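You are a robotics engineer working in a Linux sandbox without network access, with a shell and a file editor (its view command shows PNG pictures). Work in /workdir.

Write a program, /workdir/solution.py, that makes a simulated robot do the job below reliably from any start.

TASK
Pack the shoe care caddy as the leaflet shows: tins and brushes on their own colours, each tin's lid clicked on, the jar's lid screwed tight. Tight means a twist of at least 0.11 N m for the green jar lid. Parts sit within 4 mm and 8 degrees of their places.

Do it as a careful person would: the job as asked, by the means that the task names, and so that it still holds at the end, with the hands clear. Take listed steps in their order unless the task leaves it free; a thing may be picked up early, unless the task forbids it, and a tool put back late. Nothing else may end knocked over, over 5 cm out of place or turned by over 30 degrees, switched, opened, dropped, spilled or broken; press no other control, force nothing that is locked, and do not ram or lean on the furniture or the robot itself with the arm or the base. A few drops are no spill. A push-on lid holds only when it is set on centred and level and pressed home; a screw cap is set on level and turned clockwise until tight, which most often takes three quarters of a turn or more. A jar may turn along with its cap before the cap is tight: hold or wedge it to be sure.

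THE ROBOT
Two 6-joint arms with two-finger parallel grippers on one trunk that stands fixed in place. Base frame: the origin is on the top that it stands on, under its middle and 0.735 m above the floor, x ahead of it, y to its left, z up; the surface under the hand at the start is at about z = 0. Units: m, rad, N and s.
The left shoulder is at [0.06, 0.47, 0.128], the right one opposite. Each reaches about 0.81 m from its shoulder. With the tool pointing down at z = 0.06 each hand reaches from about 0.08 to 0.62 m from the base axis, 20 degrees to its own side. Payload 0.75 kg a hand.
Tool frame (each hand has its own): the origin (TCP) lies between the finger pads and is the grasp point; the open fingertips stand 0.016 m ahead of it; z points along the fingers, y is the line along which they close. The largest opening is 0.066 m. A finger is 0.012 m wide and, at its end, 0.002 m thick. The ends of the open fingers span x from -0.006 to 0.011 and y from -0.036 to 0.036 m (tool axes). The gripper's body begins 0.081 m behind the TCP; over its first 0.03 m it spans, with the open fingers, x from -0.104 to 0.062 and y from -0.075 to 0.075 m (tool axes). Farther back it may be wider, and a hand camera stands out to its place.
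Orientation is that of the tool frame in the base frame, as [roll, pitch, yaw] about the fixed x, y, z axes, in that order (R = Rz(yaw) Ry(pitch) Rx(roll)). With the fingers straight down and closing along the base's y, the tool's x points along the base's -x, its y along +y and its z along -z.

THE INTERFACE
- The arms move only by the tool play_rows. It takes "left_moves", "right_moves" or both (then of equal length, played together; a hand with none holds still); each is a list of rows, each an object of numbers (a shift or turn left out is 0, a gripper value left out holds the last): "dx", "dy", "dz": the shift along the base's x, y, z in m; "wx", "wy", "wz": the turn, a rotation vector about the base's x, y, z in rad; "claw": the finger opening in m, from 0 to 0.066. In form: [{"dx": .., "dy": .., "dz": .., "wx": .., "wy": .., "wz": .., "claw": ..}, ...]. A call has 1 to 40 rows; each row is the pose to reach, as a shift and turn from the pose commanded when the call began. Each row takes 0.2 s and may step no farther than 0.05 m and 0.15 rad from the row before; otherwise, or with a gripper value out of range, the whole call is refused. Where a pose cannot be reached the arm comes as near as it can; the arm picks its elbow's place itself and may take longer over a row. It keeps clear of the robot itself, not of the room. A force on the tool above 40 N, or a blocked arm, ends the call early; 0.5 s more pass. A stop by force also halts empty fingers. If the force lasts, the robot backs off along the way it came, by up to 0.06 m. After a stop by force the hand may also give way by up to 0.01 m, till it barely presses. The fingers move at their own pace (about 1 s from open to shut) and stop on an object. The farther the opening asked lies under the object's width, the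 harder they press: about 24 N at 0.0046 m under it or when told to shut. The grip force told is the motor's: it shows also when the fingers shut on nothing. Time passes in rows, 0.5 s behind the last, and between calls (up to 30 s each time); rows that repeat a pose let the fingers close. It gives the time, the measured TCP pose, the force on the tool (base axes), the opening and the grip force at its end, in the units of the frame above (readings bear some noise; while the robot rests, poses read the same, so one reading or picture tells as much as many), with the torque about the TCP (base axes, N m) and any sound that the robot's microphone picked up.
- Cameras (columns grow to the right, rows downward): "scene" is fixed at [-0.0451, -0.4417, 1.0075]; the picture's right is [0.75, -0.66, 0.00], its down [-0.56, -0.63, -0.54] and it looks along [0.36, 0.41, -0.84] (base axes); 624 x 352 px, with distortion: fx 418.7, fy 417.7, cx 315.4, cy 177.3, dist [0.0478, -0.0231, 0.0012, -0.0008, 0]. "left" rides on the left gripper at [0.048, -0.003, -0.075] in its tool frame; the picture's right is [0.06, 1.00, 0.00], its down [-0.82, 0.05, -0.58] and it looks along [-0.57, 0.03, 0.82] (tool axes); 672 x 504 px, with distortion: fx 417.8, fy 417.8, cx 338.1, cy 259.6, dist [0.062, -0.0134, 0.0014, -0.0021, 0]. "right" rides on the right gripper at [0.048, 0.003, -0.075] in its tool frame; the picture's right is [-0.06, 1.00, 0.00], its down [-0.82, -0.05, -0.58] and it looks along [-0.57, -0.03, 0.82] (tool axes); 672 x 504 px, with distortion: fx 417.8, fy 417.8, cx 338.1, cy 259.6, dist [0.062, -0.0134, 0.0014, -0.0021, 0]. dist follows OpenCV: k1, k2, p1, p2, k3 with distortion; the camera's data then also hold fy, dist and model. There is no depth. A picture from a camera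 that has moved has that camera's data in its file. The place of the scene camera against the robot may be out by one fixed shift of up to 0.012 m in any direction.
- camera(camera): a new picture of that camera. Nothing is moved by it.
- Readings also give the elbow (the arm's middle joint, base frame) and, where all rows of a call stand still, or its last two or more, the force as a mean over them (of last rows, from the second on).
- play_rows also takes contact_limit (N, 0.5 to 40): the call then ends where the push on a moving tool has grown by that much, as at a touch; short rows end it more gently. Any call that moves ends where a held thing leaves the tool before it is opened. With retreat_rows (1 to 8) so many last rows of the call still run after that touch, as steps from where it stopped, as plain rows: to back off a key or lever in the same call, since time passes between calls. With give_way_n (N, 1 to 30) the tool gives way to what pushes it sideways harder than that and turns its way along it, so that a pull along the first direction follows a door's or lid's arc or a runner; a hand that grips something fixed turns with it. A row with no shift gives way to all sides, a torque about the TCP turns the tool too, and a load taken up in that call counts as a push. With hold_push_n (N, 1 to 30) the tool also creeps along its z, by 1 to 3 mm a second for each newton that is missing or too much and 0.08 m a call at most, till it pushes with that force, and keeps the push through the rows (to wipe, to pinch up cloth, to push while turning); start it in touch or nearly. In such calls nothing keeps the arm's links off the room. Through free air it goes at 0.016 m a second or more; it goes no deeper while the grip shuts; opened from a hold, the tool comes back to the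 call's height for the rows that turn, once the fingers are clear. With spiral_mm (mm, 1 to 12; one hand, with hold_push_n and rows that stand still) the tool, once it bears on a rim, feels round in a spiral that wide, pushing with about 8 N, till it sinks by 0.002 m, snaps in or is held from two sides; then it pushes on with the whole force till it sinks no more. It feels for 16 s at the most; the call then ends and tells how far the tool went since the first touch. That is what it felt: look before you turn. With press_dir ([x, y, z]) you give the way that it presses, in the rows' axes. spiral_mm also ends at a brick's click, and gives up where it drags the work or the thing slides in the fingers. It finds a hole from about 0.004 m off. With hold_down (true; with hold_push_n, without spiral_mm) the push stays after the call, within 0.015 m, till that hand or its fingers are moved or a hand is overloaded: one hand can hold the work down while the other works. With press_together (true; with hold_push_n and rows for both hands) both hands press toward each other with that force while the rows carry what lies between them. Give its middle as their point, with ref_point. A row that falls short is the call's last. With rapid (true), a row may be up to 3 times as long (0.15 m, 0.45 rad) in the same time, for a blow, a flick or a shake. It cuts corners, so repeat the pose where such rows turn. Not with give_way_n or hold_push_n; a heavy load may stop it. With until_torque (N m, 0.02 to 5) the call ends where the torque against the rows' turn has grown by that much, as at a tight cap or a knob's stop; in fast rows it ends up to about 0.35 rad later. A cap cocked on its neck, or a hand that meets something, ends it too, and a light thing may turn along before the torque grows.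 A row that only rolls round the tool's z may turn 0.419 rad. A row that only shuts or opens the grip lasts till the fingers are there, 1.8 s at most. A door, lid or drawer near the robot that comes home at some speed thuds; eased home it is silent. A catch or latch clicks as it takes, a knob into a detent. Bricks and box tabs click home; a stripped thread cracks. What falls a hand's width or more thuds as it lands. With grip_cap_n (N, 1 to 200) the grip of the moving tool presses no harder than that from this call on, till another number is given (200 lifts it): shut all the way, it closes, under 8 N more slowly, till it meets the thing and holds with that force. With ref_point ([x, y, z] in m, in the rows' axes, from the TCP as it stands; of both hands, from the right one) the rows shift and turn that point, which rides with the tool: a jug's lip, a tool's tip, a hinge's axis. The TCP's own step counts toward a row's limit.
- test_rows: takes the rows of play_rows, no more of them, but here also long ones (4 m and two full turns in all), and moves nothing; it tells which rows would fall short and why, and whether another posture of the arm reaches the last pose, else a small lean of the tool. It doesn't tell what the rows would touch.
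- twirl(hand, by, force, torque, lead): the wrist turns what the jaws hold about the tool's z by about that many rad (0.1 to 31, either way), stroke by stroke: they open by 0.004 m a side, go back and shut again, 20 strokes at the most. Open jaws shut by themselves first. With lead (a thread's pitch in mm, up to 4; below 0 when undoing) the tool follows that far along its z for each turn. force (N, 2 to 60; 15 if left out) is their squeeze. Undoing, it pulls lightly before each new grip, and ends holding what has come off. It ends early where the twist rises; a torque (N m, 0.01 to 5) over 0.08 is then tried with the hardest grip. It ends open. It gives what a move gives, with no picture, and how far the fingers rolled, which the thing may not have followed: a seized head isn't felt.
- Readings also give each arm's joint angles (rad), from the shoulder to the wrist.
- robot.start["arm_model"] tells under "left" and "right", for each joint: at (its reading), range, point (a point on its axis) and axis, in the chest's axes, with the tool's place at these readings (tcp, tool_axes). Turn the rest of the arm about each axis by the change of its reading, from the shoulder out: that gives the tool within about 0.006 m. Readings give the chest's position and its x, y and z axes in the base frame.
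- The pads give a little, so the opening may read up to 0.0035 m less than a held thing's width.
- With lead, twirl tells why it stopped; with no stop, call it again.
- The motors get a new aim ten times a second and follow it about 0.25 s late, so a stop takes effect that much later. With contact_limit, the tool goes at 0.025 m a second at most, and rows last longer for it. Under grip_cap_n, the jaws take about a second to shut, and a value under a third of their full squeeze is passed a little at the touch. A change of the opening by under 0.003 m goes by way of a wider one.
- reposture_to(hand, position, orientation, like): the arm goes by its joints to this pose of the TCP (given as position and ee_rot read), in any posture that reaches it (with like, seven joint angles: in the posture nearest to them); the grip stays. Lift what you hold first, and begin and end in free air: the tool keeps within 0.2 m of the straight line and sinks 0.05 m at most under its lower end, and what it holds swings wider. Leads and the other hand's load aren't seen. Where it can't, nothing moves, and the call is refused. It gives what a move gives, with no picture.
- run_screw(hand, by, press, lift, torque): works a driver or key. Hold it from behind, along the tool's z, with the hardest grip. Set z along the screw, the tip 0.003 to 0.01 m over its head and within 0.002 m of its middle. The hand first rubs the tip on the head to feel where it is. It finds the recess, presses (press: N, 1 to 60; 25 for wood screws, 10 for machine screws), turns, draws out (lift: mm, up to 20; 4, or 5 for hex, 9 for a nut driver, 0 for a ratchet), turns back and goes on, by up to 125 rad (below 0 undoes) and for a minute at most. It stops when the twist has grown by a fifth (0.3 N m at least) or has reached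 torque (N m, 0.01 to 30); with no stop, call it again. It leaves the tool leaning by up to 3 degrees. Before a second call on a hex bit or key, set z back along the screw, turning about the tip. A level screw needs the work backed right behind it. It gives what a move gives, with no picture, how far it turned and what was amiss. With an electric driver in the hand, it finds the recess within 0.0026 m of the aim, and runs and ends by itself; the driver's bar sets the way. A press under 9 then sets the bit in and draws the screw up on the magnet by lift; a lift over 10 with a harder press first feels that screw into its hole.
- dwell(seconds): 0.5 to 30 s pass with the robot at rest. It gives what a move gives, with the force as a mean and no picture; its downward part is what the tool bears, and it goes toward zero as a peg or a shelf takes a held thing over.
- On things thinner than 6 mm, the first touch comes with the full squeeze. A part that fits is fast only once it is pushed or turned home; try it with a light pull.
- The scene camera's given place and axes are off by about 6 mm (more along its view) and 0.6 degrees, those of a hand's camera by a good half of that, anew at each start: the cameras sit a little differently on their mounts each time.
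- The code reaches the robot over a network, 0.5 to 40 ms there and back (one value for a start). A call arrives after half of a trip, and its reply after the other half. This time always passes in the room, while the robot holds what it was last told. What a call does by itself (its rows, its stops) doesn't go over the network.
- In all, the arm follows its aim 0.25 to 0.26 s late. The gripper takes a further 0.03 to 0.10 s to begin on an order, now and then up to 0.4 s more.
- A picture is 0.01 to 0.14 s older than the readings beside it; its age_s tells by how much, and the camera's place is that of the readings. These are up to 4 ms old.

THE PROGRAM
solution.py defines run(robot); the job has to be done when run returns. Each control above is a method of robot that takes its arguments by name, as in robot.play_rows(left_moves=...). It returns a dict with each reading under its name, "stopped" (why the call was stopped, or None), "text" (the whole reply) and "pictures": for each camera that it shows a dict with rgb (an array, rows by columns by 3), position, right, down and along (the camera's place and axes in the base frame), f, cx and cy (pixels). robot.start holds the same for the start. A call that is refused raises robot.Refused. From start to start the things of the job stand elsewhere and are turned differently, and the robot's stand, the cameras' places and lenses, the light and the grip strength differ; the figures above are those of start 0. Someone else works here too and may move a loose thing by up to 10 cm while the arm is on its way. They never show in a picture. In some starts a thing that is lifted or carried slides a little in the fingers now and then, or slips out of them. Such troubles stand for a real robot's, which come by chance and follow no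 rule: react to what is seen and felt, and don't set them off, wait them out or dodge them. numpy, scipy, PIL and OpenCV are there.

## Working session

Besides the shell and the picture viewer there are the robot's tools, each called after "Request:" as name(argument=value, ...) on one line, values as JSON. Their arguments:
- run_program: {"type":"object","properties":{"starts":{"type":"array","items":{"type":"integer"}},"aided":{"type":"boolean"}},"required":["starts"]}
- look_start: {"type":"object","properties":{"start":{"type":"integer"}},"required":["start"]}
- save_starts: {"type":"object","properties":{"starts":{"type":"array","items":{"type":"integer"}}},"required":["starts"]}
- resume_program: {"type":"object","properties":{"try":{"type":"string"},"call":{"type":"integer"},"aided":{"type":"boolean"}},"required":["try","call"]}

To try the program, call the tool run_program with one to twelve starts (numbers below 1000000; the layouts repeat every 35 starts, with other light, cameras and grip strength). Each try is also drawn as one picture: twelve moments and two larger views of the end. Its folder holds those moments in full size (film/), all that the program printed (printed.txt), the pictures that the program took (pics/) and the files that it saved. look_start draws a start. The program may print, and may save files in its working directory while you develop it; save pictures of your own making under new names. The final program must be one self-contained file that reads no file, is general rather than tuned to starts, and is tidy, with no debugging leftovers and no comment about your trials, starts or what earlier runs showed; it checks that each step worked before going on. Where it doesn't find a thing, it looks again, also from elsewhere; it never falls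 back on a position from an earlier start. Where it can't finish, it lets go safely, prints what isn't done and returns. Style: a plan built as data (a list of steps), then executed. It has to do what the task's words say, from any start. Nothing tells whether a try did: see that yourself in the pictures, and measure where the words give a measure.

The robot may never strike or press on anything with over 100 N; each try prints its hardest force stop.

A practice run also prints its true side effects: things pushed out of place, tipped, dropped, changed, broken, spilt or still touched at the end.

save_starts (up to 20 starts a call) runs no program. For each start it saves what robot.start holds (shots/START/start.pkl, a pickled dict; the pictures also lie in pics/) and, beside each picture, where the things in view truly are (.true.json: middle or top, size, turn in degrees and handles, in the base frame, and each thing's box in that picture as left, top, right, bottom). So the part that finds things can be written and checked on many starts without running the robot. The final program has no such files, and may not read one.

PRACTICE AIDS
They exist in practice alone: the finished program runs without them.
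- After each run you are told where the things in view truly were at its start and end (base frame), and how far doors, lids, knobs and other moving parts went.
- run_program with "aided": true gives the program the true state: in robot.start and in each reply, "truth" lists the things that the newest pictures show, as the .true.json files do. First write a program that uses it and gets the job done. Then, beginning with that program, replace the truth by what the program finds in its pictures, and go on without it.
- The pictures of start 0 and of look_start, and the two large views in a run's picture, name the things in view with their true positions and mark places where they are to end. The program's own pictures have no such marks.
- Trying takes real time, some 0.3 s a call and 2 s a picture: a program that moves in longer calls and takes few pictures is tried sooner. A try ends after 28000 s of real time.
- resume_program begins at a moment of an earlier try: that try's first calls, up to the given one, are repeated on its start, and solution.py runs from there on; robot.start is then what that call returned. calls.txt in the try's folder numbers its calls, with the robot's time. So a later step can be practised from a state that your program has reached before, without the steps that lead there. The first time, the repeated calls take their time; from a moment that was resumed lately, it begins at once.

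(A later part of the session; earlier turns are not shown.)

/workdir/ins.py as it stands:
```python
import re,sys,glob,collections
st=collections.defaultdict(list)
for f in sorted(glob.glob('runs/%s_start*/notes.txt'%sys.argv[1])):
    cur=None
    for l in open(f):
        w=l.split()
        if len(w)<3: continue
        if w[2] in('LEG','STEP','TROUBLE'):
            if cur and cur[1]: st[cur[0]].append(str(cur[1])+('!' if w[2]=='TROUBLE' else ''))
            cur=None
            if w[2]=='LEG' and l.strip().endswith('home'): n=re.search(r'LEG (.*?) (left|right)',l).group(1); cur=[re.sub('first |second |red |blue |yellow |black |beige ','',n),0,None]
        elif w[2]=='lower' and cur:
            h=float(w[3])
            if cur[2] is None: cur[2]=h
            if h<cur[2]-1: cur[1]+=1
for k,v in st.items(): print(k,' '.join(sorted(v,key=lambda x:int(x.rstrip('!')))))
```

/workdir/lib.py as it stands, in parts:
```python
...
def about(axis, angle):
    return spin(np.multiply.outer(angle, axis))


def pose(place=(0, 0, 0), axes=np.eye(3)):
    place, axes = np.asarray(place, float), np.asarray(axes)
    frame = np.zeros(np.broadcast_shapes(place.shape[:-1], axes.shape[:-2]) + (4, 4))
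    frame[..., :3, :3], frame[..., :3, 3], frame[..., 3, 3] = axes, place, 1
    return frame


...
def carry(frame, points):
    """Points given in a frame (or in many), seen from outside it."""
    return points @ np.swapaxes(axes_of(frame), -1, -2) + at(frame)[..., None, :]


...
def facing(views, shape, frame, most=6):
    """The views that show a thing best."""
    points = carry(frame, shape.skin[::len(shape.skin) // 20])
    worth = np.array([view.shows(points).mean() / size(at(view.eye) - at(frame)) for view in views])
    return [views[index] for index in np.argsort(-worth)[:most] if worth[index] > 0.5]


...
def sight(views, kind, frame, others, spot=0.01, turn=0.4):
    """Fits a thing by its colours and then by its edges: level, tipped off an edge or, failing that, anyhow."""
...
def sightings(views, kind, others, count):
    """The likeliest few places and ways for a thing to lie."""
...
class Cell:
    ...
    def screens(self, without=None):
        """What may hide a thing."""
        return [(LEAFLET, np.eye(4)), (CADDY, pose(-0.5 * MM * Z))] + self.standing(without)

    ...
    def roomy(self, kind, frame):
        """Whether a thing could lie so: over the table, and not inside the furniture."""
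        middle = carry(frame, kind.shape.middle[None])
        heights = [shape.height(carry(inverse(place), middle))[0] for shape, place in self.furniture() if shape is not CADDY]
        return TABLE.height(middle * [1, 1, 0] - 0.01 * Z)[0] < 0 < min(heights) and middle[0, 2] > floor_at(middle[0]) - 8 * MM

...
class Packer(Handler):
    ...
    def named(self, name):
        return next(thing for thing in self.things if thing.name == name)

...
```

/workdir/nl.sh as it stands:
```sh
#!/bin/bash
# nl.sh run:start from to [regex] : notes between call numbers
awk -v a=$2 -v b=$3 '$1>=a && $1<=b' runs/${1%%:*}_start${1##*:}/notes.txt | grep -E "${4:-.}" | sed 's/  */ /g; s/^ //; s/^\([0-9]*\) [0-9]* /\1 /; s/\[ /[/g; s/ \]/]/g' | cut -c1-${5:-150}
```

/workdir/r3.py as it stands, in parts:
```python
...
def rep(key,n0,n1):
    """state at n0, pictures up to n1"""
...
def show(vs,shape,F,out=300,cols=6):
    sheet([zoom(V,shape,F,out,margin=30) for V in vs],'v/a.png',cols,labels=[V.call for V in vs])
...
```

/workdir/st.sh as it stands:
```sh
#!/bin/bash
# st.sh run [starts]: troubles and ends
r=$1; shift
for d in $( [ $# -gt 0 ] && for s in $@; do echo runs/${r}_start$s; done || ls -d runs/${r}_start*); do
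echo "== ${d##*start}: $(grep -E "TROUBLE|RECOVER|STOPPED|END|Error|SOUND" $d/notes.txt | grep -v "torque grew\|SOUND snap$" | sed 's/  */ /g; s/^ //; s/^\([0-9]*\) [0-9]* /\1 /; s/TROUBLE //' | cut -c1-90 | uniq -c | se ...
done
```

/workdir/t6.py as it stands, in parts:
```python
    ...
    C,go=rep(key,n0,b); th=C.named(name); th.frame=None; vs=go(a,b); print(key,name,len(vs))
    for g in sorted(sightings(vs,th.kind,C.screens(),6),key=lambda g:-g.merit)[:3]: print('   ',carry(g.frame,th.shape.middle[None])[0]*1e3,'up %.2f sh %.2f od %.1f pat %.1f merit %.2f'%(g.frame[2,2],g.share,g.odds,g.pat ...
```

Request:
run_program(starts=[112,113,114,115,116,117,118,119,120,121,122,123])

```text
start 112: the program ran to its end; ended at 1307 s after 525 calls; force stops 0; side effects: none; picture: runs/031_start112/film.png
truly, at the start (base frame, m): red wax tin middle [0.332, 0.415, 0.019], turned 28.0 degrees; blue wax tin middle [0.2, 0.372, 0.017], turned -7.0 degrees; yellow wax tin middle [0.457, 0.294, 0.019], turned 150.0 degrees; shoe cream jar middle [0.191, 0.169, 0.03], turned 165.0 degrees; black travel brush middle [0.232, -0.21, 0.025], turned -81.0 degrees; beige travel brush middle [0.436, -0.404, 0.024], turned 113.0 degrees; dauber brush middle [0.322, -0.311, 0.06], turned 146.0 degrees; dauber brush middle [0.525, -0.253, 0.06], turned 83.0 degrees; pocket horn middle [0.449, -0.299, 0.072], turned -90.0 degrees; suede eraser middle [0.168, -0.052, 0.01], turned 97.0 degrees; proofing stick middle [0.514, -0.132, 0.047], turned 72.0 degrees; red wax lid middle [0.48, 0.443, 0.013], turned 109.0 degrees; blue wax lid middle [0.227, 0.447, 0.013], turned -172.0 degrees; yellow wax lid middle [0.369, 0.26, 0.013], turned -23.0 degrees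; green jar lid middle [0.597, 0.319, 0.007], turned 18.0 degrees; drying block middle [0.452, -0.243, 0.023], turned -90.0 degrees
truly, at the end (base frame, m): red wax tin middle [0.298, 0.156, 0.033], turned -27.0 degrees; blue wax tin middle [0.298, 0.082, 0.033], turned 154.0 degrees; yellow wax tin middle [0.298, 0.006, 0.033], turned 108.0 degrees; shoe cream jar middle [0.299, -0.074, 0.047], turned -92.0 degrees; black travel brush middle [0.368, 0.121, 0.039], turned 90.0 degrees; beige travel brush middle [0.369, -0.037, 0.039], turned 90.0 degrees; dauber brush middle [0.433, 0.17, 0.074], turned 150.0 degrees; dauber brush middle [0.433, 0.112, 0.074], turned -157.0 degrees; pocket horn middle [0.431, 0.049, 0.082], turned -91.0 degrees; suede eraser middle [0.432, -0.018, 0.051], turned -90.0 degrees; proofing stick middle [0.432, -0.085, 0.061], turned 95.0 degrees; red wax lid middle [0.298, 0.155, 0.042], turned 52.0 degrees; blue wax lid middle [0.299, 0.082, 0.042], turned -177.0 degrees; yellow wax lid middle [0.298, 0.006, 0.041], turned -78.0 degrees; green jar lid middle [0.299, -0.074, 0.067], turned 147.0 degrees; drying block middle [0.451, -0.243, 0.023], turned -91.0 degrees

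start 113: the program ran to its end; ended at 1259 s after 509 calls; force stops 0; side effects: none; picture: runs/031_start113/film.png
truly, at the start (base frame, m): red wax tin middle [0.411, 0.444, 0.019], turned 158.0 degrees; blue wax tin middle [0.403, 0.569, 0.011], turned 150.0 degrees; yellow wax tin middle [0.237, 0.441, 0.019], turned 135.0 degrees; shoe cream jar middle [0.457, 0.26, 0.033], turned -153.0 degrees; black travel brush middle [0.292, -0.218, 0.025], turned -88.0 degrees; beige travel brush middle [0.204, -0.36, 0.025], turned -41.0 degrees; dauber brush middle [0.379, -0.152, 0.06], turned -45.0 degrees; dauber brush middle [0.31, -0.323, 0.06], turned -131.0 degrees; pocket horn middle [0.449, -0.299, 0.072], turned -90.0 degrees; suede eraser middle [0.511, -0.203, 0.037], turned -134.0 degrees; proofing stick middle [0.234, -0.207, 0.047], turned -176.0 degrees; red wax lid middle [0.202, 0.144, 0.012], turned -107.0 degrees; blue wax lid middle [0.201, 0.316, 0.011], turned -115.0 degrees; yellow wax lid middle [0.299, 0.264, 0.013], turned -60.0 degrees; green jar lid middle [0.532, 0.381, 0.013], turned 105.0 degrees; shoe care caddy middle [0.358, 0.042, 0.031], turned -90.0 degrees
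truly, at the end (base frame, m): red wax tin middle [0.298, 0.157, 0.033], turned 74.0 degrees; blue wax tin middle [0.298, 0.083, 0.033], turned 135.0 degrees; yellow wax tin middle [0.299, 0.008, 0.033], turned 11.0 degrees; shoe cream jar middle [0.299, -0.073, 0.047], turned -92.0 degrees; black travel brush middle [0.369, 0.12, 0.039], turned 90.0 degrees; beige travel brush middle [0.37, -0.035, 0.039], turned -90.0 degrees; dauber brush middle [0.433, 0.112, 0.074], turned 77.0 degrees; dauber brush middle [0.432, 0.17, 0.074], turned -25.0 degrees; pocket horn middle [0.433, 0.05, 0.082], turned -91.0 degrees; suede eraser middle [0.433, -0.018, 0.051], turned -90.0 degrees; proofing stick middle [0.432, -0.084, 0.061], turned 155.0 degrees; red wax lid middle [0.298, 0.157, 0.042], turned -63.0 degrees; blue wax lid middle [0.298, 0.082, 0.042], turned 4.0 degrees; yellow wax lid middle [0.299, 0.008, 0.041], turned -168.0 degrees; green jar lid middle [0.299, -0.073, 0.067], turned -180.0 degrees; drying block middle [0.452, -0.243, 0.023], turned -90.0 degrees

start 114: the program ran to its end; ended at 1184 s after 493 calls; force stops 0; side effects: none; picture: runs/031_start114/film.png
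truly, at the start (base frame, m): red wax tin middle [0.319, 0.575, 0.011], turned 99.0 degrees; blue wax tin middle [0.214, 0.316, 0.019], turned -117.0 degrees; yellow wax tin middle [0.192, 0.134, 0.016], turned 13.0 degrees; shoe cream jar middle [0.428, 0.316, 0.033], turned 131.0 degrees; black travel brush middle [0.345, -0.193, 0.025], turned -171.0 degrees; beige travel brush middle [0.211, -0.353, 0.025], turned -154.0 degrees; dauber brush middle [0.315, -0.413, 0.052], turned 84.0 degrees; dauber brush middle [0.421, -0.45, 0.01], turned -174.0 degrees; pocket horn middle [0.449, -0.299, 0.072], turned -90.0 degrees; suede eraser middle [0.571, -0.302, 0.01], turned -81.0 degrees; proofing stick middle [0.514, -0.229, 0.047], turned -166.0 degrees; red wax lid middle [0.563, 0.328, 0.005], turned 39.0 degrees; blue wax lid middle [0.378, 0.458, 0.013], turned -90.0 degrees; yellow wax lid middle [0.331, 0.324, 0.013], turned -93.0 degrees; green jar lid middle [0.477, 0.411, 0.015], turned -96.0 degrees; shoe care caddy middle [0.358, 0.042, 0.031], turned -90.0 degrees
truly, at the end (base frame, m): red wax tin middle [0.298, 0.157, 0.033], turned 15.0 degrees; blue wax tin middle [0.299, 0.082, 0.033], turned -128.0 degrees; yellow wax tin middle [0.299, 0.008, 0.033], turned 39.0 degrees; shoe cream jar middle [0.299, -0.073, 0.047], turned -92.0 degrees; black travel brush middle [0.369, 0.121, 0.039], turned -90.0 degrees; beige travel brush middle [0.369, -0.035, 0.039], turned -90.0 degrees; dauber brush middle [0.432, 0.17, 0.074], turned 170.0 degrees; dauber brush middle [0.434, 0.112, 0.074], turned -34.0 degrees; pocket horn middle [0.431, 0.049, 0.082], turned -90.0 degrees; suede eraser middle [0.433, -0.018, 0.051], turned -88.0 degrees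; proofing stick middle [0.433, -0.085, 0.061], turned -94.0 degrees; red wax lid middle [0.298, 0.157, 0.042], turned -65.0 degrees; blue wax lid middle [0.299, 0.082, 0.041], turned -75.0 degrees; yellow wax lid middle [0.299, 0.008, 0.041], turned -104.0 degrees; green jar lid middle [0.299, -0.073, 0.067], turned 177.0 degrees; drying block middle [0.452, -0.243, 0.023], turned -90.0 degrees

start 115: the program ran to its end; ended at 1120 s after 477 calls; force stops 0; side effects: none; picture: runs/031_start115/film.png
truly, at the start (base frame, m): red wax tin middle [0.465, 0.321, 0.019], turned -73.0 degrees; blue wax tin middle [0.141, 0.083, 0.016], turned -154.0 degrees; yellow wax tin middle [0.338, 0.311, 0.019], turned 40.0 degrees; shoe cream jar middle [0.432, 0.394, 0.033], turned -86.0 degrees; black travel brush middle [0.328, -0.475, 0.017], turned -9.0 degrees; beige travel brush middle [0.269, -0.319, 0.025], turned 163.0 degrees; dauber brush middle [0.358, -0.404, 0.06], turned -1.0 degrees; pocket horn middle [0.399, -0.349, 0.072], turned -90.0 degrees; suede eraser middle [0.46, -0.34, 0.037], turned -13.0 degrees; proofing stick middle [0.435, -0.085, 0.047], turned -165.0 degrees; red wax lid middle [0.142, 0.279, 0.01], turned -31.0 degrees; blue wax lid middle [0.25, 0.312, 0.013], turned 30.0 degrees; yellow wax lid middle [0.144, -0.023, 0.01], turned 33.0 degrees; green jar lid middle [0.227, 0.451, 0.011], turned 135.0 degrees; shoe care caddy middle [0.308, -0.008, 0.031], turned -90.0 degrees; blue work board middle [0.317, -0.008, 0.004], turned -90.0 degrees
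truly, at the end (base frame, m): red wax tin middle [0.249, 0.107, 0.033], turned -115.0 degrees; blue wax tin middle [0.249, 0.032, 0.033], turned -128.0 degrees; yellow wax tin middle [0.248, -0.043, 0.033], turned -98.0 degrees; shoe cream jar middle [0.249, -0.124, 0.047], turned 88.0 degrees; black travel brush middle [0.318, 0.068, 0.039], turned 90.0 degrees; beige travel brush middle [0.32, -0.088, 0.039], turned 90.0 degrees; dauber brush middle [0.383, 0.06, 0.074], turned -174.0 degrees; dauber brush middle [0.383, 0.119, 0.074], turned -56.0 degrees; pocket horn middle [0.382, 0.0, 0.082], turned -91.0 degrees; suede eraser middle [0.382, -0.07, 0.051], turned -90.0 degrees; proofing stick middle [0.383, -0.136, 0.061], turned -172.0 degrees; red wax lid middle [0.249, 0.107, 0.041], turned -3.0 degrees; blue wax lid middle [0.248, 0.032, 0.042], turned -41.0 degrees; yellow wax lid middle [0.248, -0.043, 0.041], turned 78.0 degrees; green jar lid middle [0.249, -0.124, 0.067], turned 148.0 degrees; drying block middle [0.403, -0.294, 0.023], turned -89.0 degrees

start 116: the program ran to its end; ended at 1215 s after 517 calls; force stops 0; side effects: none; picture: runs/031_start116/film.png
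truly, at the start (base frame, m): red wax tin middle [0.288, 0.49, 0.017], turned 31.0 degrees; blue wax tin middle [0.439, 0.339, 0.019], turned 160.0 degrees; yellow wax tin middle [0.209, 0.354, 0.019], turned -92.0 degrees; shoe cream jar middle [0.192, 0.433, 0.03], turned 173.0 degrees; black travel brush middle [0.211, -0.355, 0.025], turned -133.0 degrees; beige travel brush middle [0.364, -0.218, 0.025], turned -88.0 degrees; dauber brush middle [0.226, -0.137, 0.06], turned 151.0 degrees; dauber brush middle [0.413, -0.355, 0.06], turned -79.0 degrees; pocket horn middle [0.449, -0.299, 0.072], turned -90.0 degrees; suede eraser middle [0.343, -0.349, 0.037], turned -88.0 degrees; proofing stick middle [0.509, -0.198, 0.047], turned 94.0 degrees; red wax lid middle [0.214, 0.113, 0.013], turned 162.0 degrees; blue wax lid middle [0.414, 0.531, 0.005], turned 13.0 degrees; yellow wax lid middle [0.337, 0.383, 0.013], turned 152.0 degrees; green jar lid middle [0.539, 0.417, 0.012], turned -120.0 degrees; drying block middle [0.452, -0.243, 0.023], turned -90.0 degrees
truly, at the end (base frame, m): red wax tin middle [0.298, 0.157, 0.033], turned -59.0 degrees; blue wax tin middle [0.299, 0.082, 0.033], turned 162.0 degrees; yellow wax tin middle [0.298, 0.007, 0.033], turned -165.0 degrees; shoe cream jar middle [0.298, -0.074, 0.047], turned -92.0 degrees; black travel brush middle [0.368, 0.12, 0.039], turned 90.0 degrees; beige travel brush middle [0.368, -0.036, 0.039], turned -90.0 degrees; dauber brush middle [0.432, 0.169, 0.074], turned -153.0 degrees; dauber brush middle [0.432, 0.111, 0.074], turned 8.0 degrees; pocket horn middle [0.431, 0.049, 0.082], turned -90.0 degrees; suede eraser middle [0.432, -0.019, 0.051], turned 90.0 degrees; proofing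 stick middle [0.432, -0.086, 0.061], turned 106.0 degrees; red wax lid middle [0.298, 0.157, 0.042], turned 159.0 degrees; blue wax lid middle [0.299, 0.082, 0.042], turned -56.0 degrees; yellow wax lid middle [0.298, 0.007, 0.041], turned 139.0 degrees; green jar lid middle [0.298, -0.074, 0.067], turned -20.0 degrees; drying block middle [0.451, -0.243, 0.023], turned -91.0 degrees

start 117: the program ran to its end; ended at 1600 s after 649 calls; force stops 0; side effects: none; picture: runs/031_start117/film.png
truly, at the start (base frame, m): red wax tin middle [0.366, 0.569, 0.011], turned -5.0 degrees; blue wax tin middle [0.457, 0.261, 0.019], turned -19.0 degrees; yellow wax tin middle [0.204, 0.159, 0.018], turned -174.0 degrees; shoe cream jar middle [0.501, -0.021, 0.033], turned -124.0 degrees; black travel brush middle [0.29, -0.416, 0.023], turned -75.0 degrees; beige travel brush middle [0.385, -0.221, 0.025], turned -88.0 degrees; dauber brush middle [0.309, -0.199, 0.06], turned 121.0 degrees; dauber brush middle [0.473, -0.385, 0.06], turned -173.0 degrees; pocket horn middle [0.449, -0.299, 0.072], turned -90.0 degrees; proofing stick middle [0.418, -0.389, 0.047], turned 70.0 degrees; red wax lid middle [0.432, 0.428, 0.013], turned -97.0 degrees; blue wax lid middle [0.197, 0.328, 0.011], turned -130.0 degrees; yellow wax lid middle [0.328, 0.427, 0.013], turned 90.0 degrees; green jar lid middle [0.516, 0.426, 0.015], turned 127.0 degrees; shoe care caddy middle [0.358, 0.042, 0.031], turned -90.0 degrees; blue work board middle [0.367, 0.042, 0.004], turned -90.0 degrees
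truly, at the end (base frame, m): red wax tin middle [0.299, 0.157, 0.033], turned -88.0 degrees; blue wax tin middle [0.298, 0.082, 0.033], turned -81.0 degrees; yellow wax tin middle [0.298, 0.008, 0.033], turned -57.0 degrees; shoe cream jar middle [0.299, -0.073, 0.047], turned -2.0 degrees; black travel brush middle [0.369, 0.12, 0.039], turned -89.0 degrees; beige travel brush middle [0.368, -0.037, 0.039], turned -90.0 degrees; dauber brush middle [0.432, 0.17, 0.074], turned 163.0 degrees; dauber brush middle [0.433, 0.112, 0.074], turned -90.0 degrees; pocket horn middle [0.431, 0.049, 0.082], turned -91.0 degrees; suede eraser middle [0.433, -0.019, 0.051], turned -90.0 degrees; proofing stick middle [0.433, -0.085, 0.061], turned 87.0 degrees; red wax lid middle [0.299, 0.157, 0.042], turned -177.0 degrees; blue wax lid middle [0.299, 0.082, 0.042], turned -14.0 degrees; yellow wax lid middle [0.298, 0.008, 0.041], turned -84.0 degrees; green jar lid middle [0.299, -0.073, 0.067], turned 28.0 degrees; drying block middle [0.452, -0.243, 0.023], turned -90.0 degrees

start 118: the program ran to its end; ended at 1656 s after 668 calls; force stops 0; side effects: none; picture: runs/031_start118/film.png
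truly, at the start (base frame, m): red wax tin middle [0.447, 0.451, 0.019], turned -167.0 degrees; blue wax tin middle [0.385, 0.363, 0.019], turned 29.0 degrees; yellow wax tin middle [0.19, 0.314, 0.015], turned -172.0 degrees; shoe cream jar middle [0.614, 0.334, 0.025], turned 16.0 degrees; black travel brush middle [0.19, -0.251, 0.023], turned 58.0 degrees; beige travel brush middle [0.512, -0.252, 0.025], turned -90.0 degrees; dauber brush middle [0.38, -0.434, 0.052], turned -21.0 degrees; dauber brush middle [0.566, -0.198, 0.052], turned 122.0 degrees; pocket horn middle [0.449, -0.299, 0.072], turned -90.0 degrees; proofing stick middle [0.279, -0.397, 0.047], turned -36.0 degrees; red wax lid middle [0.355, 0.481, 0.013], turned -134.0 degrees; blue wax lid middle [0.204, 0.231, 0.012], turned 71.0 degrees; yellow wax lid middle [0.256, 0.436, 0.013], turned -50.0 degrees; green jar lid middle [0.319, 0.236, 0.015], turned -180.0 degrees; shoe care caddy middle [0.358, 0.042, 0.031], turned -90.0 degrees; blue work board middle [0.367, 0.042, 0.004], turned -90.0 degrees
truly, at the end (base frame, m): red wax tin middle [0.298, 0.157, 0.033], turned 179.0 degrees; blue wax tin middle [0.298, 0.082, 0.033], turned 2.0 degrees; yellow wax tin middle [0.298, 0.006, 0.033], turned -34.0 degrees; shoe cream jar middle [0.299, -0.074, 0.047], turned -2.0 degrees; black travel brush middle [0.368, 0.121, 0.039], turned 90.0 degrees; beige travel brush middle [0.368, -0.036, 0.039], turned -90.0 degrees; dauber brush middle [0.432, 0.112, 0.074], turned 62.0 degrees; dauber brush middle [0.433, 0.17, 0.074], turned -173.0 degrees; pocket horn middle [0.431, 0.049, 0.082], turned -90.0 degrees; suede eraser middle [0.432, -0.019, 0.051], turned 90.0 degrees; proofing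 stick middle [0.433, -0.086, 0.061], turned -54.0 degrees; red wax lid middle [0.298, 0.157, 0.042], turned 142.0 degrees; blue wax lid middle [0.298, 0.082, 0.042], turned -34.0 degrees; yellow wax lid middle [0.298, 0.006, 0.041], turned -161.0 degrees; green jar lid middle [0.299, -0.074, 0.067], turned -140.0 degrees; drying block middle [0.452, -0.243, 0.023], turned -90.0 degrees

start 119: the program ran to its end; ended at 1378 s after 549 calls; force stops 0; side effects: none; picture: runs/031_start119/film.png
truly, at the start (base frame, m): red wax tin middle [0.531, 0.407, 0.018], turned 128.0 degrees; blue wax tin middle [0.191, 0.151, 0.016], turned 38.0 degrees; yellow wax tin middle [0.433, 0.401, 0.019], turned -89.0 degrees; shoe cream jar middle [0.565, 0.302, 0.025], turned -107.0 degrees; black travel brush middle [0.198, -0.17, 0.023], turned 104.0 degrees; beige travel brush middle [0.364, -0.218, 0.025], turned -88.0 degrees; dauber brush middle [0.386, -0.387, 0.06], turned -35.0 degrees; dauber brush middle [0.56, -0.239, 0.052], turned 156.0 degrees; pocket horn middle [0.449, -0.299, 0.072], turned -90.0 degrees; suede eraser middle [0.292, -0.435, 0.01], turned 136.0 degrees; proofing stick middle [0.472, -0.358, 0.047], turned -23.0 degrees; red wax lid middle [0.226, 0.37, 0.013], turned -172.0 degrees; blue wax lid middle [0.345, 0.326, 0.013], turned -110.0 degrees; yellow wax lid middle [0.339, 0.534, 0.005], turned 16.0 degrees; green jar lid middle [0.505, 0.184, 0.015], turned 147.0 degrees; shoe care caddy middle [0.358, 0.042, 0.031], turned -90.0 degrees
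truly, at the end (base frame, m): red wax tin middle [0.298, 0.158, 0.033], turned 15.0 degrees; blue wax tin middle [0.298, 0.083, 0.033], turned 65.0 degrees; yellow wax tin middle [0.299, 0.008, 0.033], turned -158.0 degrees; shoe cream jar middle [0.3, -0.073, 0.047], turned -90.0 degrees; black travel brush middle [0.369, 0.121, 0.039], turned 90.0 degrees; beige travel brush middle [0.368, -0.035, 0.039], turned -90.0 degrees; dauber brush middle [0.433, 0.112, 0.074], turned 56.0 degrees; dauber brush middle [0.433, 0.17, 0.074], turned -131.0 degrees; pocket horn middle [0.431, 0.051, 0.082], turned -91.0 degrees; suede eraser middle [0.432, -0.017, 0.051], turned -90.0 degrees; proofing stick middle [0.432, -0.084, 0.061], turned 79.0 degrees; red wax lid middle [0.298, 0.158, 0.042], turned 128.0 degrees; blue wax lid middle [0.298, 0.083, 0.041], turned -111.0 degrees; yellow wax lid middle [0.299, 0.008, 0.042], turned -71.0 degrees; green jar lid middle [0.3, -0.073, 0.067], turned -129.0 degrees; drying block middle [0.452, -0.243, 0.023], turned -90.0 degrees

start 120: the program ran to its end; ended at 1212 s after 489 calls; force stops 0; side effects: none; picture: runs/031_start120/film.png
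truly, at the start (base frame, m): red wax tin middle [0.439, 0.493, 0.011], turned 33.0 degrees; blue wax tin middle [0.351, 0.199, 0.019], turned 137.0 degrees; yellow wax tin middle [0.163, 0.313, 0.019], turned -103.0 degrees; shoe cream jar middle [0.557, 0.264, 0.025], turned -40.0 degrees; black travel brush middle [0.326, -0.488, 0.021], turned -44.0 degrees; beige travel brush middle [0.158, -0.261, 0.025], turned -60.0 degrees; dauber brush middle [0.24, -0.281, 0.06], turned -25.0 degrees; dauber brush middle [0.453, -0.293, 0.06], turned 38.0 degrees; pocket horn middle [0.399, -0.349, 0.072], turned -90.0 degrees; suede eraser middle [0.324, -0.33, 0.037], turned -167.0 degrees; proofing stick middle [0.329, -0.267, 0.047], turned -148.0 degrees; red wax lid middle [0.279, 0.293, 0.013], turned 24.0 degrees; blue wax lid middle [0.208, 0.503, 0.005], turned -74.0 degrees; yellow wax lid middle [0.474, 0.385, 0.013], turned 80.0 degrees; green jar lid middle [0.443, 0.243, 0.015], turned 62.0 degrees; shoe care caddy middle [0.308, -0.008, 0.031], turned -90.0 degrees
truly, at the end (base frame, m): red wax tin middle [0.248, 0.107, 0.033], turned 14.0 degrees; blue wax tin middle [0.249, 0.031, 0.033], turned 88.0 degrees; yellow wax tin middle [0.249, -0.042, 0.033], turned 57.0 degrees; shoe cream jar middle [0.249, -0.123, 0.047], turned -92.0 degrees; black travel brush middle [0.319, 0.069, 0.039], turned 90.0 degrees; beige travel brush middle [0.318, -0.087, 0.039], turned -90.0 degrees; dauber brush middle [0.382, 0.119, 0.074], turned 14.0 degrees; dauber brush middle [0.383, 0.061, 0.074], turned 146.0 degrees; pocket horn middle [0.381, -0.001, 0.082], turned -90.0 degrees; suede eraser middle [0.383, -0.068, 0.051], turned 90.0 degrees; proofing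 stick middle [0.382, -0.134, 0.061], turned -121.0 degrees; red wax lid middle [0.248, 0.107, 0.041], turned -30.0 degrees; blue wax lid middle [0.249, 0.031, 0.041], turned 147.0 degrees; yellow wax lid middle [0.249, -0.043, 0.042], turned 14.0 degrees; green jar lid middle [0.249, -0.123, 0.067], turned -152.0 degrees; drying block middle [0.402, -0.293, 0.023], turned -90.0 degrees

start 121: the program ran to its end; ended at 1776 s after 691 calls; force stops 0; side effects: none; picture: runs/031_start121/film.png
truly, at the start (base frame, m): red wax tin middle [0.487, 0.439, 0.019], turned 153.0 degrees; blue wax tin middle [0.211, 0.085, 0.019], turned 91.0 degrees; yellow wax tin middle [0.213, 0.223, 0.019], turned -57.0 degrees; shoe cream jar middle [0.306, 0.347, 0.033], turned -151.0 degrees; black travel brush middle [0.356, -0.197, 0.025], turned -80.0 degrees; beige travel brush middle [0.191, -0.239, 0.023], turned 121.0 degrees; dauber brush middle [0.543, -0.224, 0.052], turned -169.0 degrees; dauber brush middle [0.299, -0.421, 0.052], turned 11.0 degrees; pocket horn middle [0.449, -0.299, 0.072], turned -90.0 degrees; suede eraser middle [0.159, -0.085, 0.02], turned -176.0 degrees; proofing stick middle [0.58, -0.283, 0.013], turned 93.0 degrees; red wax lid middle [0.283, 0.561, 0.005], turned -103.0 degrees; blue wax lid middle [0.388, 0.365, 0.013], turned -12.0 degrees; yellow wax lid middle [0.568, 0.321, 0.005], turned -94.0 degrees; green jar lid middle [0.308, 0.417, 0.015], turned 76.0 degrees; shoe care caddy middle [0.358, 0.042, 0.031], turned -90.0 degrees
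truly, at the end (base frame, m): red wax tin middle [0.299, 0.158, 0.033], turned 63.0 degrees; blue wax tin middle [0.298, 0.083, 0.033], turned 125.0 degrees; yellow wax tin middle [0.299, 0.006, 0.033], turned 4.0 degrees; shoe cream jar middle [0.299, -0.073, 0.047], turned -2.0 degrees; black travel brush middle [0.368, 0.121, 0.039], turned -90.0 degrees; beige travel brush middle [0.368, -0.037, 0.039], turned 90.0 degrees; dauber brush middle [0.433, 0.17, 0.074], turned 111.0 degrees; dauber brush middle [0.433, 0.111, 0.074], turned 138.0 degrees; pocket horn middle [0.431, 0.05, 0.082], turned -90.0 degrees; suede eraser middle [0.433, -0.018, 0.051], turned 89.0 degrees; proofing stick middle [0.433, -0.085, 0.061], turned 87.0 degrees; red wax lid middle [0.299, 0.158, 0.041], turned 176.0 degrees; blue wax lid middle [0.298, 0.083, 0.041], turned -74.0 degrees; yellow wax lid middle [0.299, 0.006, 0.041], turned 172.0 degrees; green jar lid middle [0.299, -0.073, 0.067], turned 22.0 degrees; drying block middle [0.451, -0.243, 0.023], turned -91.0 degrees

start 122: the program ran to its end; ended at 1333 s after 531 calls; force stops 0; side effects: none; picture: runs/031_start122/film.png
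truly, at the start (base frame, m): red wax tin middle [0.354, 0.212, 0.019], turned 155.0 degrees; blue wax tin middle [0.591, 0.366, 0.011], turned -62.0 degrees; yellow wax tin middle [0.452, 0.113, 0.019], turned -103.0 degrees; shoe cream jar middle [0.317, 0.379, 0.033], turned -71.0 degrees; black travel brush middle [0.5, -0.354, 0.017], turned 88.0 degrees; beige travel brush middle [0.283, -0.262, 0.025], turned -175.0 degrees; dauber brush middle [0.457, -0.217, 0.06], turned 9.0 degrees; dauber brush middle [0.147, -0.159, 0.052], turned 124.0 degrees; pocket horn middle [0.399, -0.349, 0.072], turned -90.0 degrees; suede eraser middle [0.159, -0.273, 0.037], turned -53.0 degrees; proofing stick middle [0.278, -0.502, 0.039], turned 74.0 degrees; red wax lid middle [0.372, 0.453, 0.009], turned -76.0 degrees; blue wax lid middle [0.214, 0.34, 0.013], turned -39.0 degrees; yellow wax lid middle [0.236, 0.443, 0.01], turned 10.0 degrees; green jar lid middle [0.401, 0.352, 0.015], turned 166.0 degrees; shoe care caddy middle [0.308, -0.008, 0.031], turned -90.0 degrees
truly, at the end (base frame, m): red wax tin middle [0.248, 0.107, 0.033], turned 156.0 degrees; blue wax tin middle [0.249, 0.032, 0.033], turned -107.0 degrees; yellow wax tin middle [0.25, -0.043, 0.033], turned -144.0 degrees; shoe cream jar middle [0.249, -0.123, 0.047], turned -2.0 degrees; black travel brush middle [0.319, 0.069, 0.039], turned -90.0 degrees; beige travel brush middle [0.319, -0.086, 0.039], turned 90.0 degrees; dauber brush middle [0.382, 0.061, 0.074], turned -136.0 degrees; dauber brush middle [0.383, 0.119, 0.074], turned 158.0 degrees; pocket horn middle [0.381, -0.001, 0.082], turned -90.0 degrees; suede eraser middle [0.383, -0.069, 0.051], turned 90.0 degrees; proofing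 stick middle [0.382, -0.134, 0.061], turned 138.0 degrees; red wax lid middle [0.249, 0.108, 0.042], turned -117.0 degrees; blue wax lid middle [0.249, 0.032, 0.042], turned -56.0 degrees; yellow wax lid middle [0.25, -0.043, 0.042], turned -138.0 degrees; green jar lid middle [0.249, -0.123, 0.067], turned 130.0 degrees; drying block middle [0.4, -0.293, 0.023], turned -92.0 degrees

start 123: the program ran to its end; ended at 1149 s after 464 calls; force stops 0; side effects: none; picture: runs/031_start123/film.png
truly, at the start (base frame, m): red wax tin middle [0.15, 0.236, 0.017], turned -162.0 degrees; blue wax tin middle [0.532, 0.297, 0.011], turned 171.0 degrees; yellow wax tin middle [0.151, 0.31, 0.017], turned -83.0 degrees; shoe cream jar middle [0.341, 0.391, 0.033], turned -146.0 degrees; black travel brush middle [0.187, -0.275, 0.025], turned -178.0 degrees; beige travel brush middle [0.318, -0.476, 0.017], turned 3.0 degrees; dauber brush middle [0.435, -0.499, 0.01], turned -5.0 degrees; dauber brush middle [0.496, -0.27, 0.052], turned 119.0 degrees; pocket horn middle [0.399, -0.349, 0.072], turned -90.0 degrees; suede eraser middle [0.177, -0.381, 0.037], turned -104.0 degrees; proofing stick middle [0.234, -0.325, 0.047], turned 102.0 degrees; red wax lid middle [0.421, 0.419, 0.013], turned 31.0 degrees; blue wax lid middle [0.304, 0.285, 0.013], turned -73.0 degrees; yellow wax lid middle [0.16, -0.004, 0.013], turned 1.0 degrees; green jar lid middle [0.382, 0.301, 0.015], turned -149.0 degrees; shoe care caddy middle [0.308, -0.008, 0.031], turned -90.0 degrees
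truly, at the end (base frame, m): red wax tin middle [0.248, 0.107, 0.033], turned -15.0 degrees; blue wax tin middle [0.248, 0.031, 0.033], turned 76.0 degrees; yellow wax tin middle [0.247, -0.044, 0.033], turned 79.0 degrees; shoe cream jar middle [0.249, -0.124, 0.047], turned -2.0 degrees; black travel brush middle [0.319, 0.068, 0.039], turned 90.0 degrees; beige travel brush middle [0.318, -0.086, 0.039], turned 90.0 degrees; dauber brush middle [0.383, 0.12, 0.074], turned 55.0 degrees; dauber brush middle [0.382, 0.061, 0.074], turned 91.0 degrees; pocket horn middle [0.381, -0.001, 0.082], turned -90.0 degrees; suede eraser middle [0.382, -0.069, 0.051], turned -90.0 degrees; proofing stick middle [0.383, -0.135, 0.061], turned 134.0 degrees; red wax lid middle [0.248, 0.107, 0.041], turned -54.0 degrees; blue wax lid middle [0.248, 0.031, 0.041], turned 176.0 degrees; yellow wax lid middle [0.247, -0.044, 0.042], turned -26.0 degrees; green jar lid middle [0.249, -0.124, 0.067], turned -168.0 degrees; drying block middle [0.402, -0.293, 0.023], turned -90.0 degrees
```

```bash
cd /workdir && ./st.sh 031 | sed 's/[0-9]* STOPPED stopped in row [0-9]* ([a-z]* hand): the held thing left the tool; the commanded p[a-z]*;//g; s/stopped in row [0-9]* ([a-z]* hand): the held thing left the tool; the commanded pose is[a-z ]*/DROP/g'; python3 ins.py 031; grep -h twisted runs/031_start*/notes.txt | awk '{printf "%s ",$6}'; echo; for s in $(seq 112 123); do echo -n "$(grep -c 'SOUND snap' runs/031_start$s/notes.txt) "; done; grep -h SOUND runs/03[01]_start*/notes.txt | awk '{$1=$2="";print}' | sort | uniq -c
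```

```text
== 112: 525 END cpu 98.36; 
== 113: 274 red tin is not where it was;468 the hand does not get to the jar lid;509 END cpu 93.90; 
== 114: 493 END cpu 93.05; 
== 115: 477 END cpu 89.28; 
== 116: 517 END cpu 90.52; 
== 117: 649 END cpu 144.20; 
== 118: 461 blue lid is not where it was;668 END cpu 126.04; 
== 119: 549 END cpu 101.15; 
== 120: 489 END cpu 90.35; 
== 121: 424 beige brush is not in the fingers;691 END cpu 169.13; 
== 122: 56 yellow tin is not where it was;531 END cpu 108.98; 
== 123: 261 blue tin is not where it was;464 END cpu 87.93; 
dauber 1 1 1 1 1 1 1 1 1 1 1 1 1 1 2 2 2 2 2 2 2 2 3 4 4
horn 1 1 1 2 2 2 2 2 2 3 3 4
eraser 2 2 2 2 3 3 4 4 5 5 6 7
stick 1 1 1 1 1 1 2 2 2 2 2 3
brush 1 1 1 1 1 1 2 2 2 2 2 2 2 2 2 2 2 2 2 3 3 3 4 4 4
tin 1 1 1 1 1 1 1 1 1 1 1 1 1 1 1 1 1 1 1 1 1 1 2 2 2 2 2 2 2 2 2 2 2 2 2 3
lid 1 1 1 1 1 1 1 1 1 1 1 1 1 1 1 1 1 1 1 1 1 1 1 1 1 1 1 1 1 1 1 1 1 2 2 2
jar 1 2 2 2 2 2 2 2 4 4 5 5
jar lid 1 1 1 1 1 1 1 1 1 1 1 1
0.000 0.244 0.245 0.000 0.220 0.218 0.000 0.290 0.249 0.000 0.251 0.229 0.155 0.361 0.283 0.000 0.313 0.245 0.042 0.267 0.268 0.000 0.218 0.268 0.000 0.225 0.211 0.000 0.211 0.339 0.000 0.260 0.311 0.000 0.259 0.289 
3 3 3 3 3 3 3 3 3 3 3 3      72   SOUND snap
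```

View /workdir/runs/031_start121/film.png

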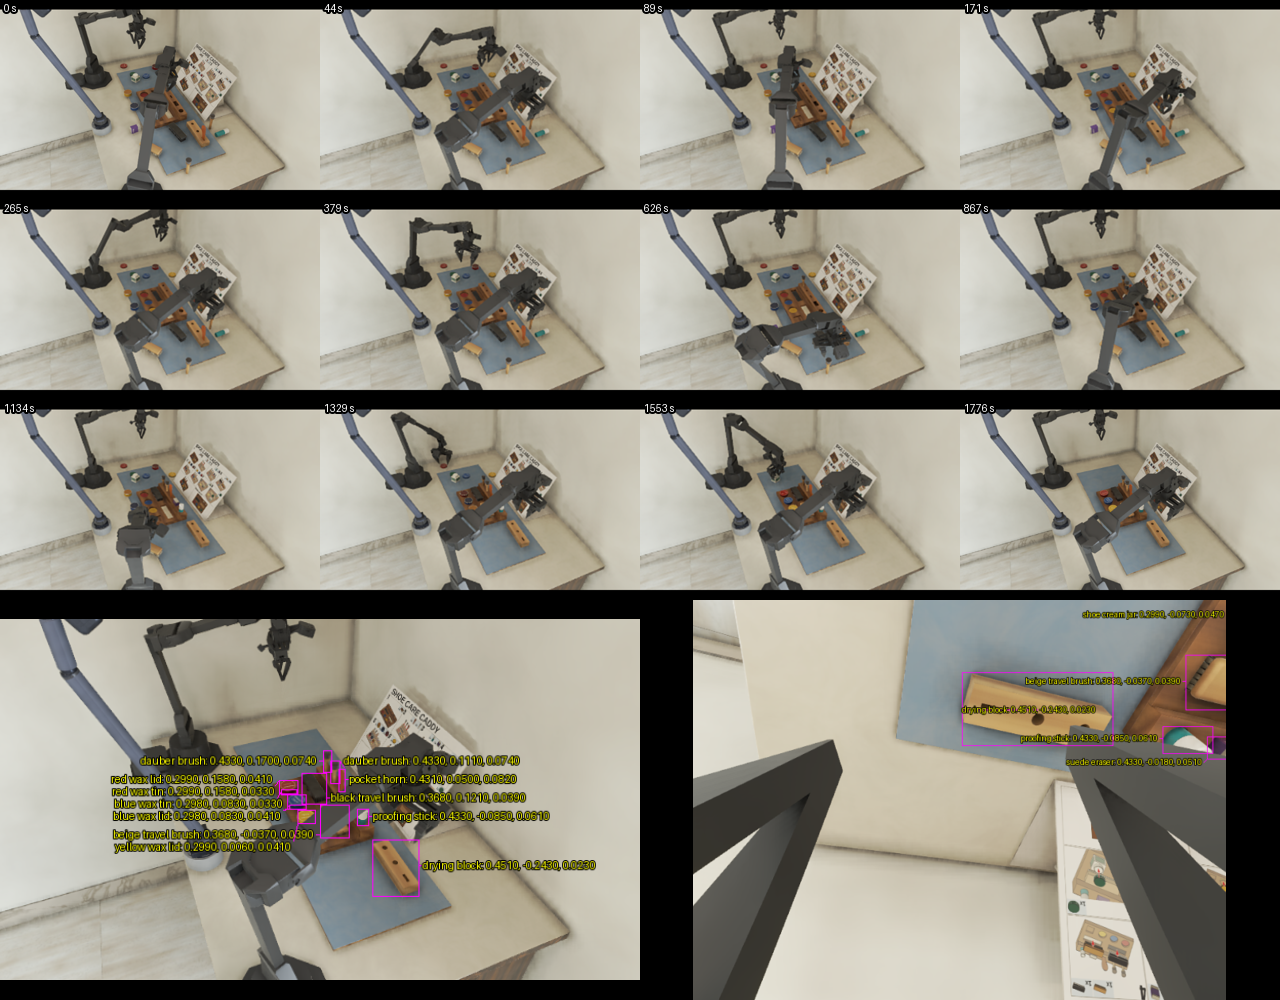

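```bash
cd /workdir && for s in 117 118 121; do echo "== $s"; ./nl.sh 031:$s 0 2000 "found|None|LEG|TROUBLE" 120 | grep -v twisted | sed 's/ z \[[^]]*\]//; s/\.[0-9]*//g; s/ to home//; s/LEG //; s/ from//' | tr '\n' ';'; echo; done; ./nl.sh 031:113 455 475 "." 150 | head -14
```

```text
== 117
52 found; cpu 27;52 first dauber right 1 [-49 -240 8] to [-180 0 0];67 first dauber left 0 [-178 0 0];89 second dauber right 1 [113 -426 8] to [-180 0 0];106 second dauber left 0 [-179 -2 -0];128 horn right 1 [94 -340 12];165 eraser right 4 [-173 -363 10];198 stick right 0 [59 -431 8];218 black brush right 2 [-67 -455 6] to [-225 0 0];233 black brush left 0 [-224 0 -0];371 black brush left 11 [11 82 27];401 beige brush right 0 [27 -263 8];419 red tin left 0 [7 526 -0];439 blue tin left 0 [99 219 8];458 yellow tin left 0 [-150 117 8];476 red lid left 0 [72 386 8];492 blue lid left 0 [-160 286 5];508 yellow lid left 0 [-30 384 8];531 jar right 3 [143 -62 8];564 jar lid left 0 [156 383 8];
== 118
158 found; cpu 50;158 jar None ;158 first dauber right 2 [208 -240 -0] to [-255 120 0];177 first dauber left 0 [-254 123 0];197 second dauber right 1 [21 -475 0] to [-180 -60 0];217 second dauber left 0 [-178 -61 0];238 horn right 1 [94 -339 12];272 eraser right 2 [-125 -396 8];298 stick right 0 [-79 -438 8];323 black brush right 2 [-165 -293 5] to [-225 -20 0];342 black brush left 0 [-223 -19 0];360 beige brush right 1 [154 -294 7];383 red tin left 0 [89 408 8];401 blue tin left 0 [26 320 7];420 yellow tin left 0 [-166 271 4];437 red lid left 0 [-3 438 8];458 blue lid left 1 [-152 189 7];461 TROUBLE blue lid is not where it was;465 blue lid left 0 [-226 226 0];481 yellow lid left 0 [-102 393 8];557 jar left 0 [257 292 -0];578 jar lid left 0 [-39 194 7];
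== 121
170 found; cpu 79;170 first dauber right 1 [184 -265 0] to [-240 0 0];187 first dauber left 0 [-238 -1 -0];207 second dauber right 1 [-59 -462 -0] to [-240 0 0];226 second dauber left 0 [-240 -0 -0];249 horn right 1 [94 -340 13];286 eraser left 4 [-169 -125 20] to [-269 105 20];304 eraser right 3 [-268 107 20];338 stick right 3 [183 -326 12] to [-273 -159 13];355 stick right 1 [-274 -159 10];376 black brush right 2 [-1 -238 7] to [-225 -40 0];394 black brush left 0 [-226 -38 -0];418 beige brush right 9 [-176 -290 20] to [-225 -272 15];424 TROUBLE beige brush is not in the fingers;429 beige brush right 0 [-163 -280 5];451 red tin left 0 [126 397 8];473 blue tin left 0 [-147 43 8];493 yellow tin left 0 [-145 181 8];516 red lid left 0 [-75 518 0];540 blue lid left 0 [27 323 8];566 yellow lid left 1 [210 278 0];598 jar left 0 [-52 304 8];619 jar lid left 0 [-50 374 8];
457 at grip [-0.7 0.1 0.5 0.9 -4. -1.7]
460 twisted None 2.53 0.000 40.20 [-60.5 -115.7 76.5]
463 refit p138 jar lid cad 0.95 sh 0.79 od 2.47 move [-0. -0.3 0.5 -45.7 7.5 0.8] 
466 refit p139 jar lid cad 0.99 sh 0.79 od 2.27 move [0.1 -0.2 0.2 0.1 12.9 -1.6] 
468 at grip [-0. -0.2 8.5 14.9 -8.4 -2.7]
468 TROUBLE the hand does not get to the jar lid
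469 STEP screw jar lid
471 refit p140 jar lid cad 0.99 sh 0.80 od 2.04 move [0.1 0. 0.2 12.3 -14.3 -8.7] 
474 at grip [1.2 0.7 1. 0.1 -4.7 1.4]
```

```bash
cd /workdir && ./nl.sh 031:117 245 375 "." 150 | head -16; ./nl.sh 031:121 418 432 "." 160; cat > t7.py <<'E'
from r3 import *
C,go=rep('031:118',481,557); th=C.named('jar'); th.frame=None; vs=go(500,557)
c=np.array((.257,.292,.0245)); F=pose(c-th.shape.middle); 
for n in (8,14,20,len(vs)):
  print(n,[V.call for V in facing(vs[:n],th.shape,F)])
  for g in sorted(sightings(vs[:n],th.kind,C.screens(),6),key=lambda g:-g.merit)[:2]: print('   ',carry(g.frame,th.shape.middle[None])[0]*1e3,'up %.2f sh %.2f od %.1f pat %.1f merit %.2f'%(g.frame[2,2],g.share,g.odds,g.pattern,g.merit),C.roomy(th.kind,g.frame))
fv=facing(vs,th.shape,F); show(fv,th.shape,max((sight(fv,th.kind,F@pose(axes=about(Z,a)),C.screens(),0.005,0.2) for a in (0,.4,.8,1.2)),key=lambda g:g.merit).frame)
E
OMP_NUM_THREADS=1 python3 t7.py; cat stt.py | head -30
```

```text
246 held p74 black brush cad 0.88 sh 0.88 od 0.79 move [-0.1 1.5 0.1 80.9 4.4 16.1] 
246 lower 4.00 miss [-0.7 -1.1 -5.3 -76.5 0.5 -12.1] arm [0.7 1.1 0.]
248 held p75 black brush cad 0.89 sh 0.94 od 0.76 move [-0.5 0.5 0.3 37.6 19.7 2.1] 
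248 down [-1. -0.9 -2.9 -106.8 -10.3 -11.6]
250 held p76 black brush cad 0.88 sh 0.90 od 0.74 move [-0.2 0.7 0.7 6.5 6.7 -7.2] 
250 down [-1.9 -0.9 -2.3 -105.5 -11.1 -6.6]
253 refit p77 black brush cad 0.95 sh 0.94 od 0.49 move [1.4 2.7 -1.1 -23.4 35.8 8.2] 
371 LEG black brush left 11.16 from [11.2 82. 27.5] z [-0.6 -82.6 -56.4] to home
373 refit p78 black brush cad 0.92 sh 0.57 od 1.41 move [-0.5 -2.5 -0.2 -18.5 -14.6 -6.4] 
418 refit p91 black brush cad 0.93 sh 0.98 od 0.44 move [-1. 0.8 -3.5 9.2 152.5 5.] 
418 STEP place beige brush
418 LEG beige brush right 9.51 from [-176. -290.4 20.9] z [22.9 10.2 -96.8] to [-225. -272. 15.7]
421 refit p92 beige brush cad 0.00 sh 0.91 od 2.27 move [-1. 0.7 -0.1 -0.7 -0.2 -0.2] 
423 at grip [-1.4 -0.9 -0.6 -3.7 0.8 6.4]
424 closed 39.70 34.00 27.60
424 TROUBLE beige brush is not in the fingers
425 STEP place beige brush
429 LEG beige brush right 0.72 from [-163.5 -280.1 5.9] z [15.4 0.1 -98.8] to home
432 refit p93 beige brush cad 0.00 sh 0.92 od 2.46 move [-0.2 -0.4 0.6 10.6 18.8 -1.1] 
8 [525]
    [256.5 298.9  24.6] up 1.00 sh 0.68 od 0.5 pat 0.0 merit 0.78 True
    [255.5 295.5  20.6] up 0.93 sh 0.64 od 0.3 pat 0.0 merit 0.60 True
14 [531, 527, 525]
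    [256.7 291.4  24.6] up 1.00 sh 0.85 od 0.3 pat 0.0 merit 0.92 True
    [253.1 295.8  24.5] up -1.00 sh 0.49 od 0.1 pat 0.0 merit 0.30 True
20 [531, 527, 525]
    [257.8 287.2  24.5] up 1.00 sh 0.55 od 0.1 pat 0.0 merit 0.56 True
    [252.5 295.7  24.4] up -1.00 sh 0.47 od 0.1 pat 0.0 merit 0.28 True
23 [531, 527, 525]
    [256.7 291.4  24.6] up 1.00 sh 0.85 od 0.3 pat 0.0 merit 0.91 True
    [254.3 291.5  24.5] up -1.00 sh 0.63 od 0.3 pat 0.0 merit 0.49 True
from vw import *
import lib,re,time
lib.note=lambda *a:None
S0=pickle.load(open('/workdir/shots/35/start.pkl','rb'))
def setq(A,q):
    z=np.zeros(7); z[REAL_JOINTS]=q*A.mirror; A.reply=dict(A.reply,**{A.side+'_joint angles':z})
def state(key,n):
    class R: start=S0
    d='/workdir/runs/%s_start%s/'%tuple(key.split(':')); ns=sorted(int(re.findall(r'state(\d+)',f)[0]) for f in glob.glob(d+'state*.pkl')); n=max(k for k in ns if k<=n)
    C=Packer(R()); S=pickle.load(open(d+'state%d.pkl'%n,'rb')); C.n=n
    for t,v in zip(C.things,S['things']): t.frame,t.last_seen,t.packed,t.fast=v
    for a,v in zip(C.arms,S['arms']): a.model.__dict__.update(v.pop('model')); a.__dict__.update(v); a.drift=np.eye(4); setq(a,a.rest)
    return C
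def truth_frame(C,th,centre,axes,off):
    return pose(np.array(centre)-off-axes@th.shape.middle,axes)
def explain(C,th):
    k=th.kind; print(th.name,at(th.frame)*1e3,'x',th.frame[:3,0]*100,'z',th.frame[:3,2]*100)
    def takes(): return [C.costs(A,th,th.frame[None],LIFT,k.grips,gape(k.widths,TAKING))[0][0] for A in C.arms]
    t=takes(); print('  takes',[(np.isfinite(c).sum(),round(c.min(),1)) for c in t]); p=C.first_leg(th); print('  leg',p and (p[0].side,p[1],p[3] is None,round(p[4],1)))
    fr=[(o,o.frame) for o in C.things if o is not th]
    for o,f in fr: o.frame=None
    t=takes(); p=C.first_leg(th); print('  alone',[(np.isfinite(c).sum(),round(c.min(),1)) for c in t],p and (p[0].side,p[1],p[3] is None,round(p[4],1)))
    for o,f in fr: o.frame=f
```

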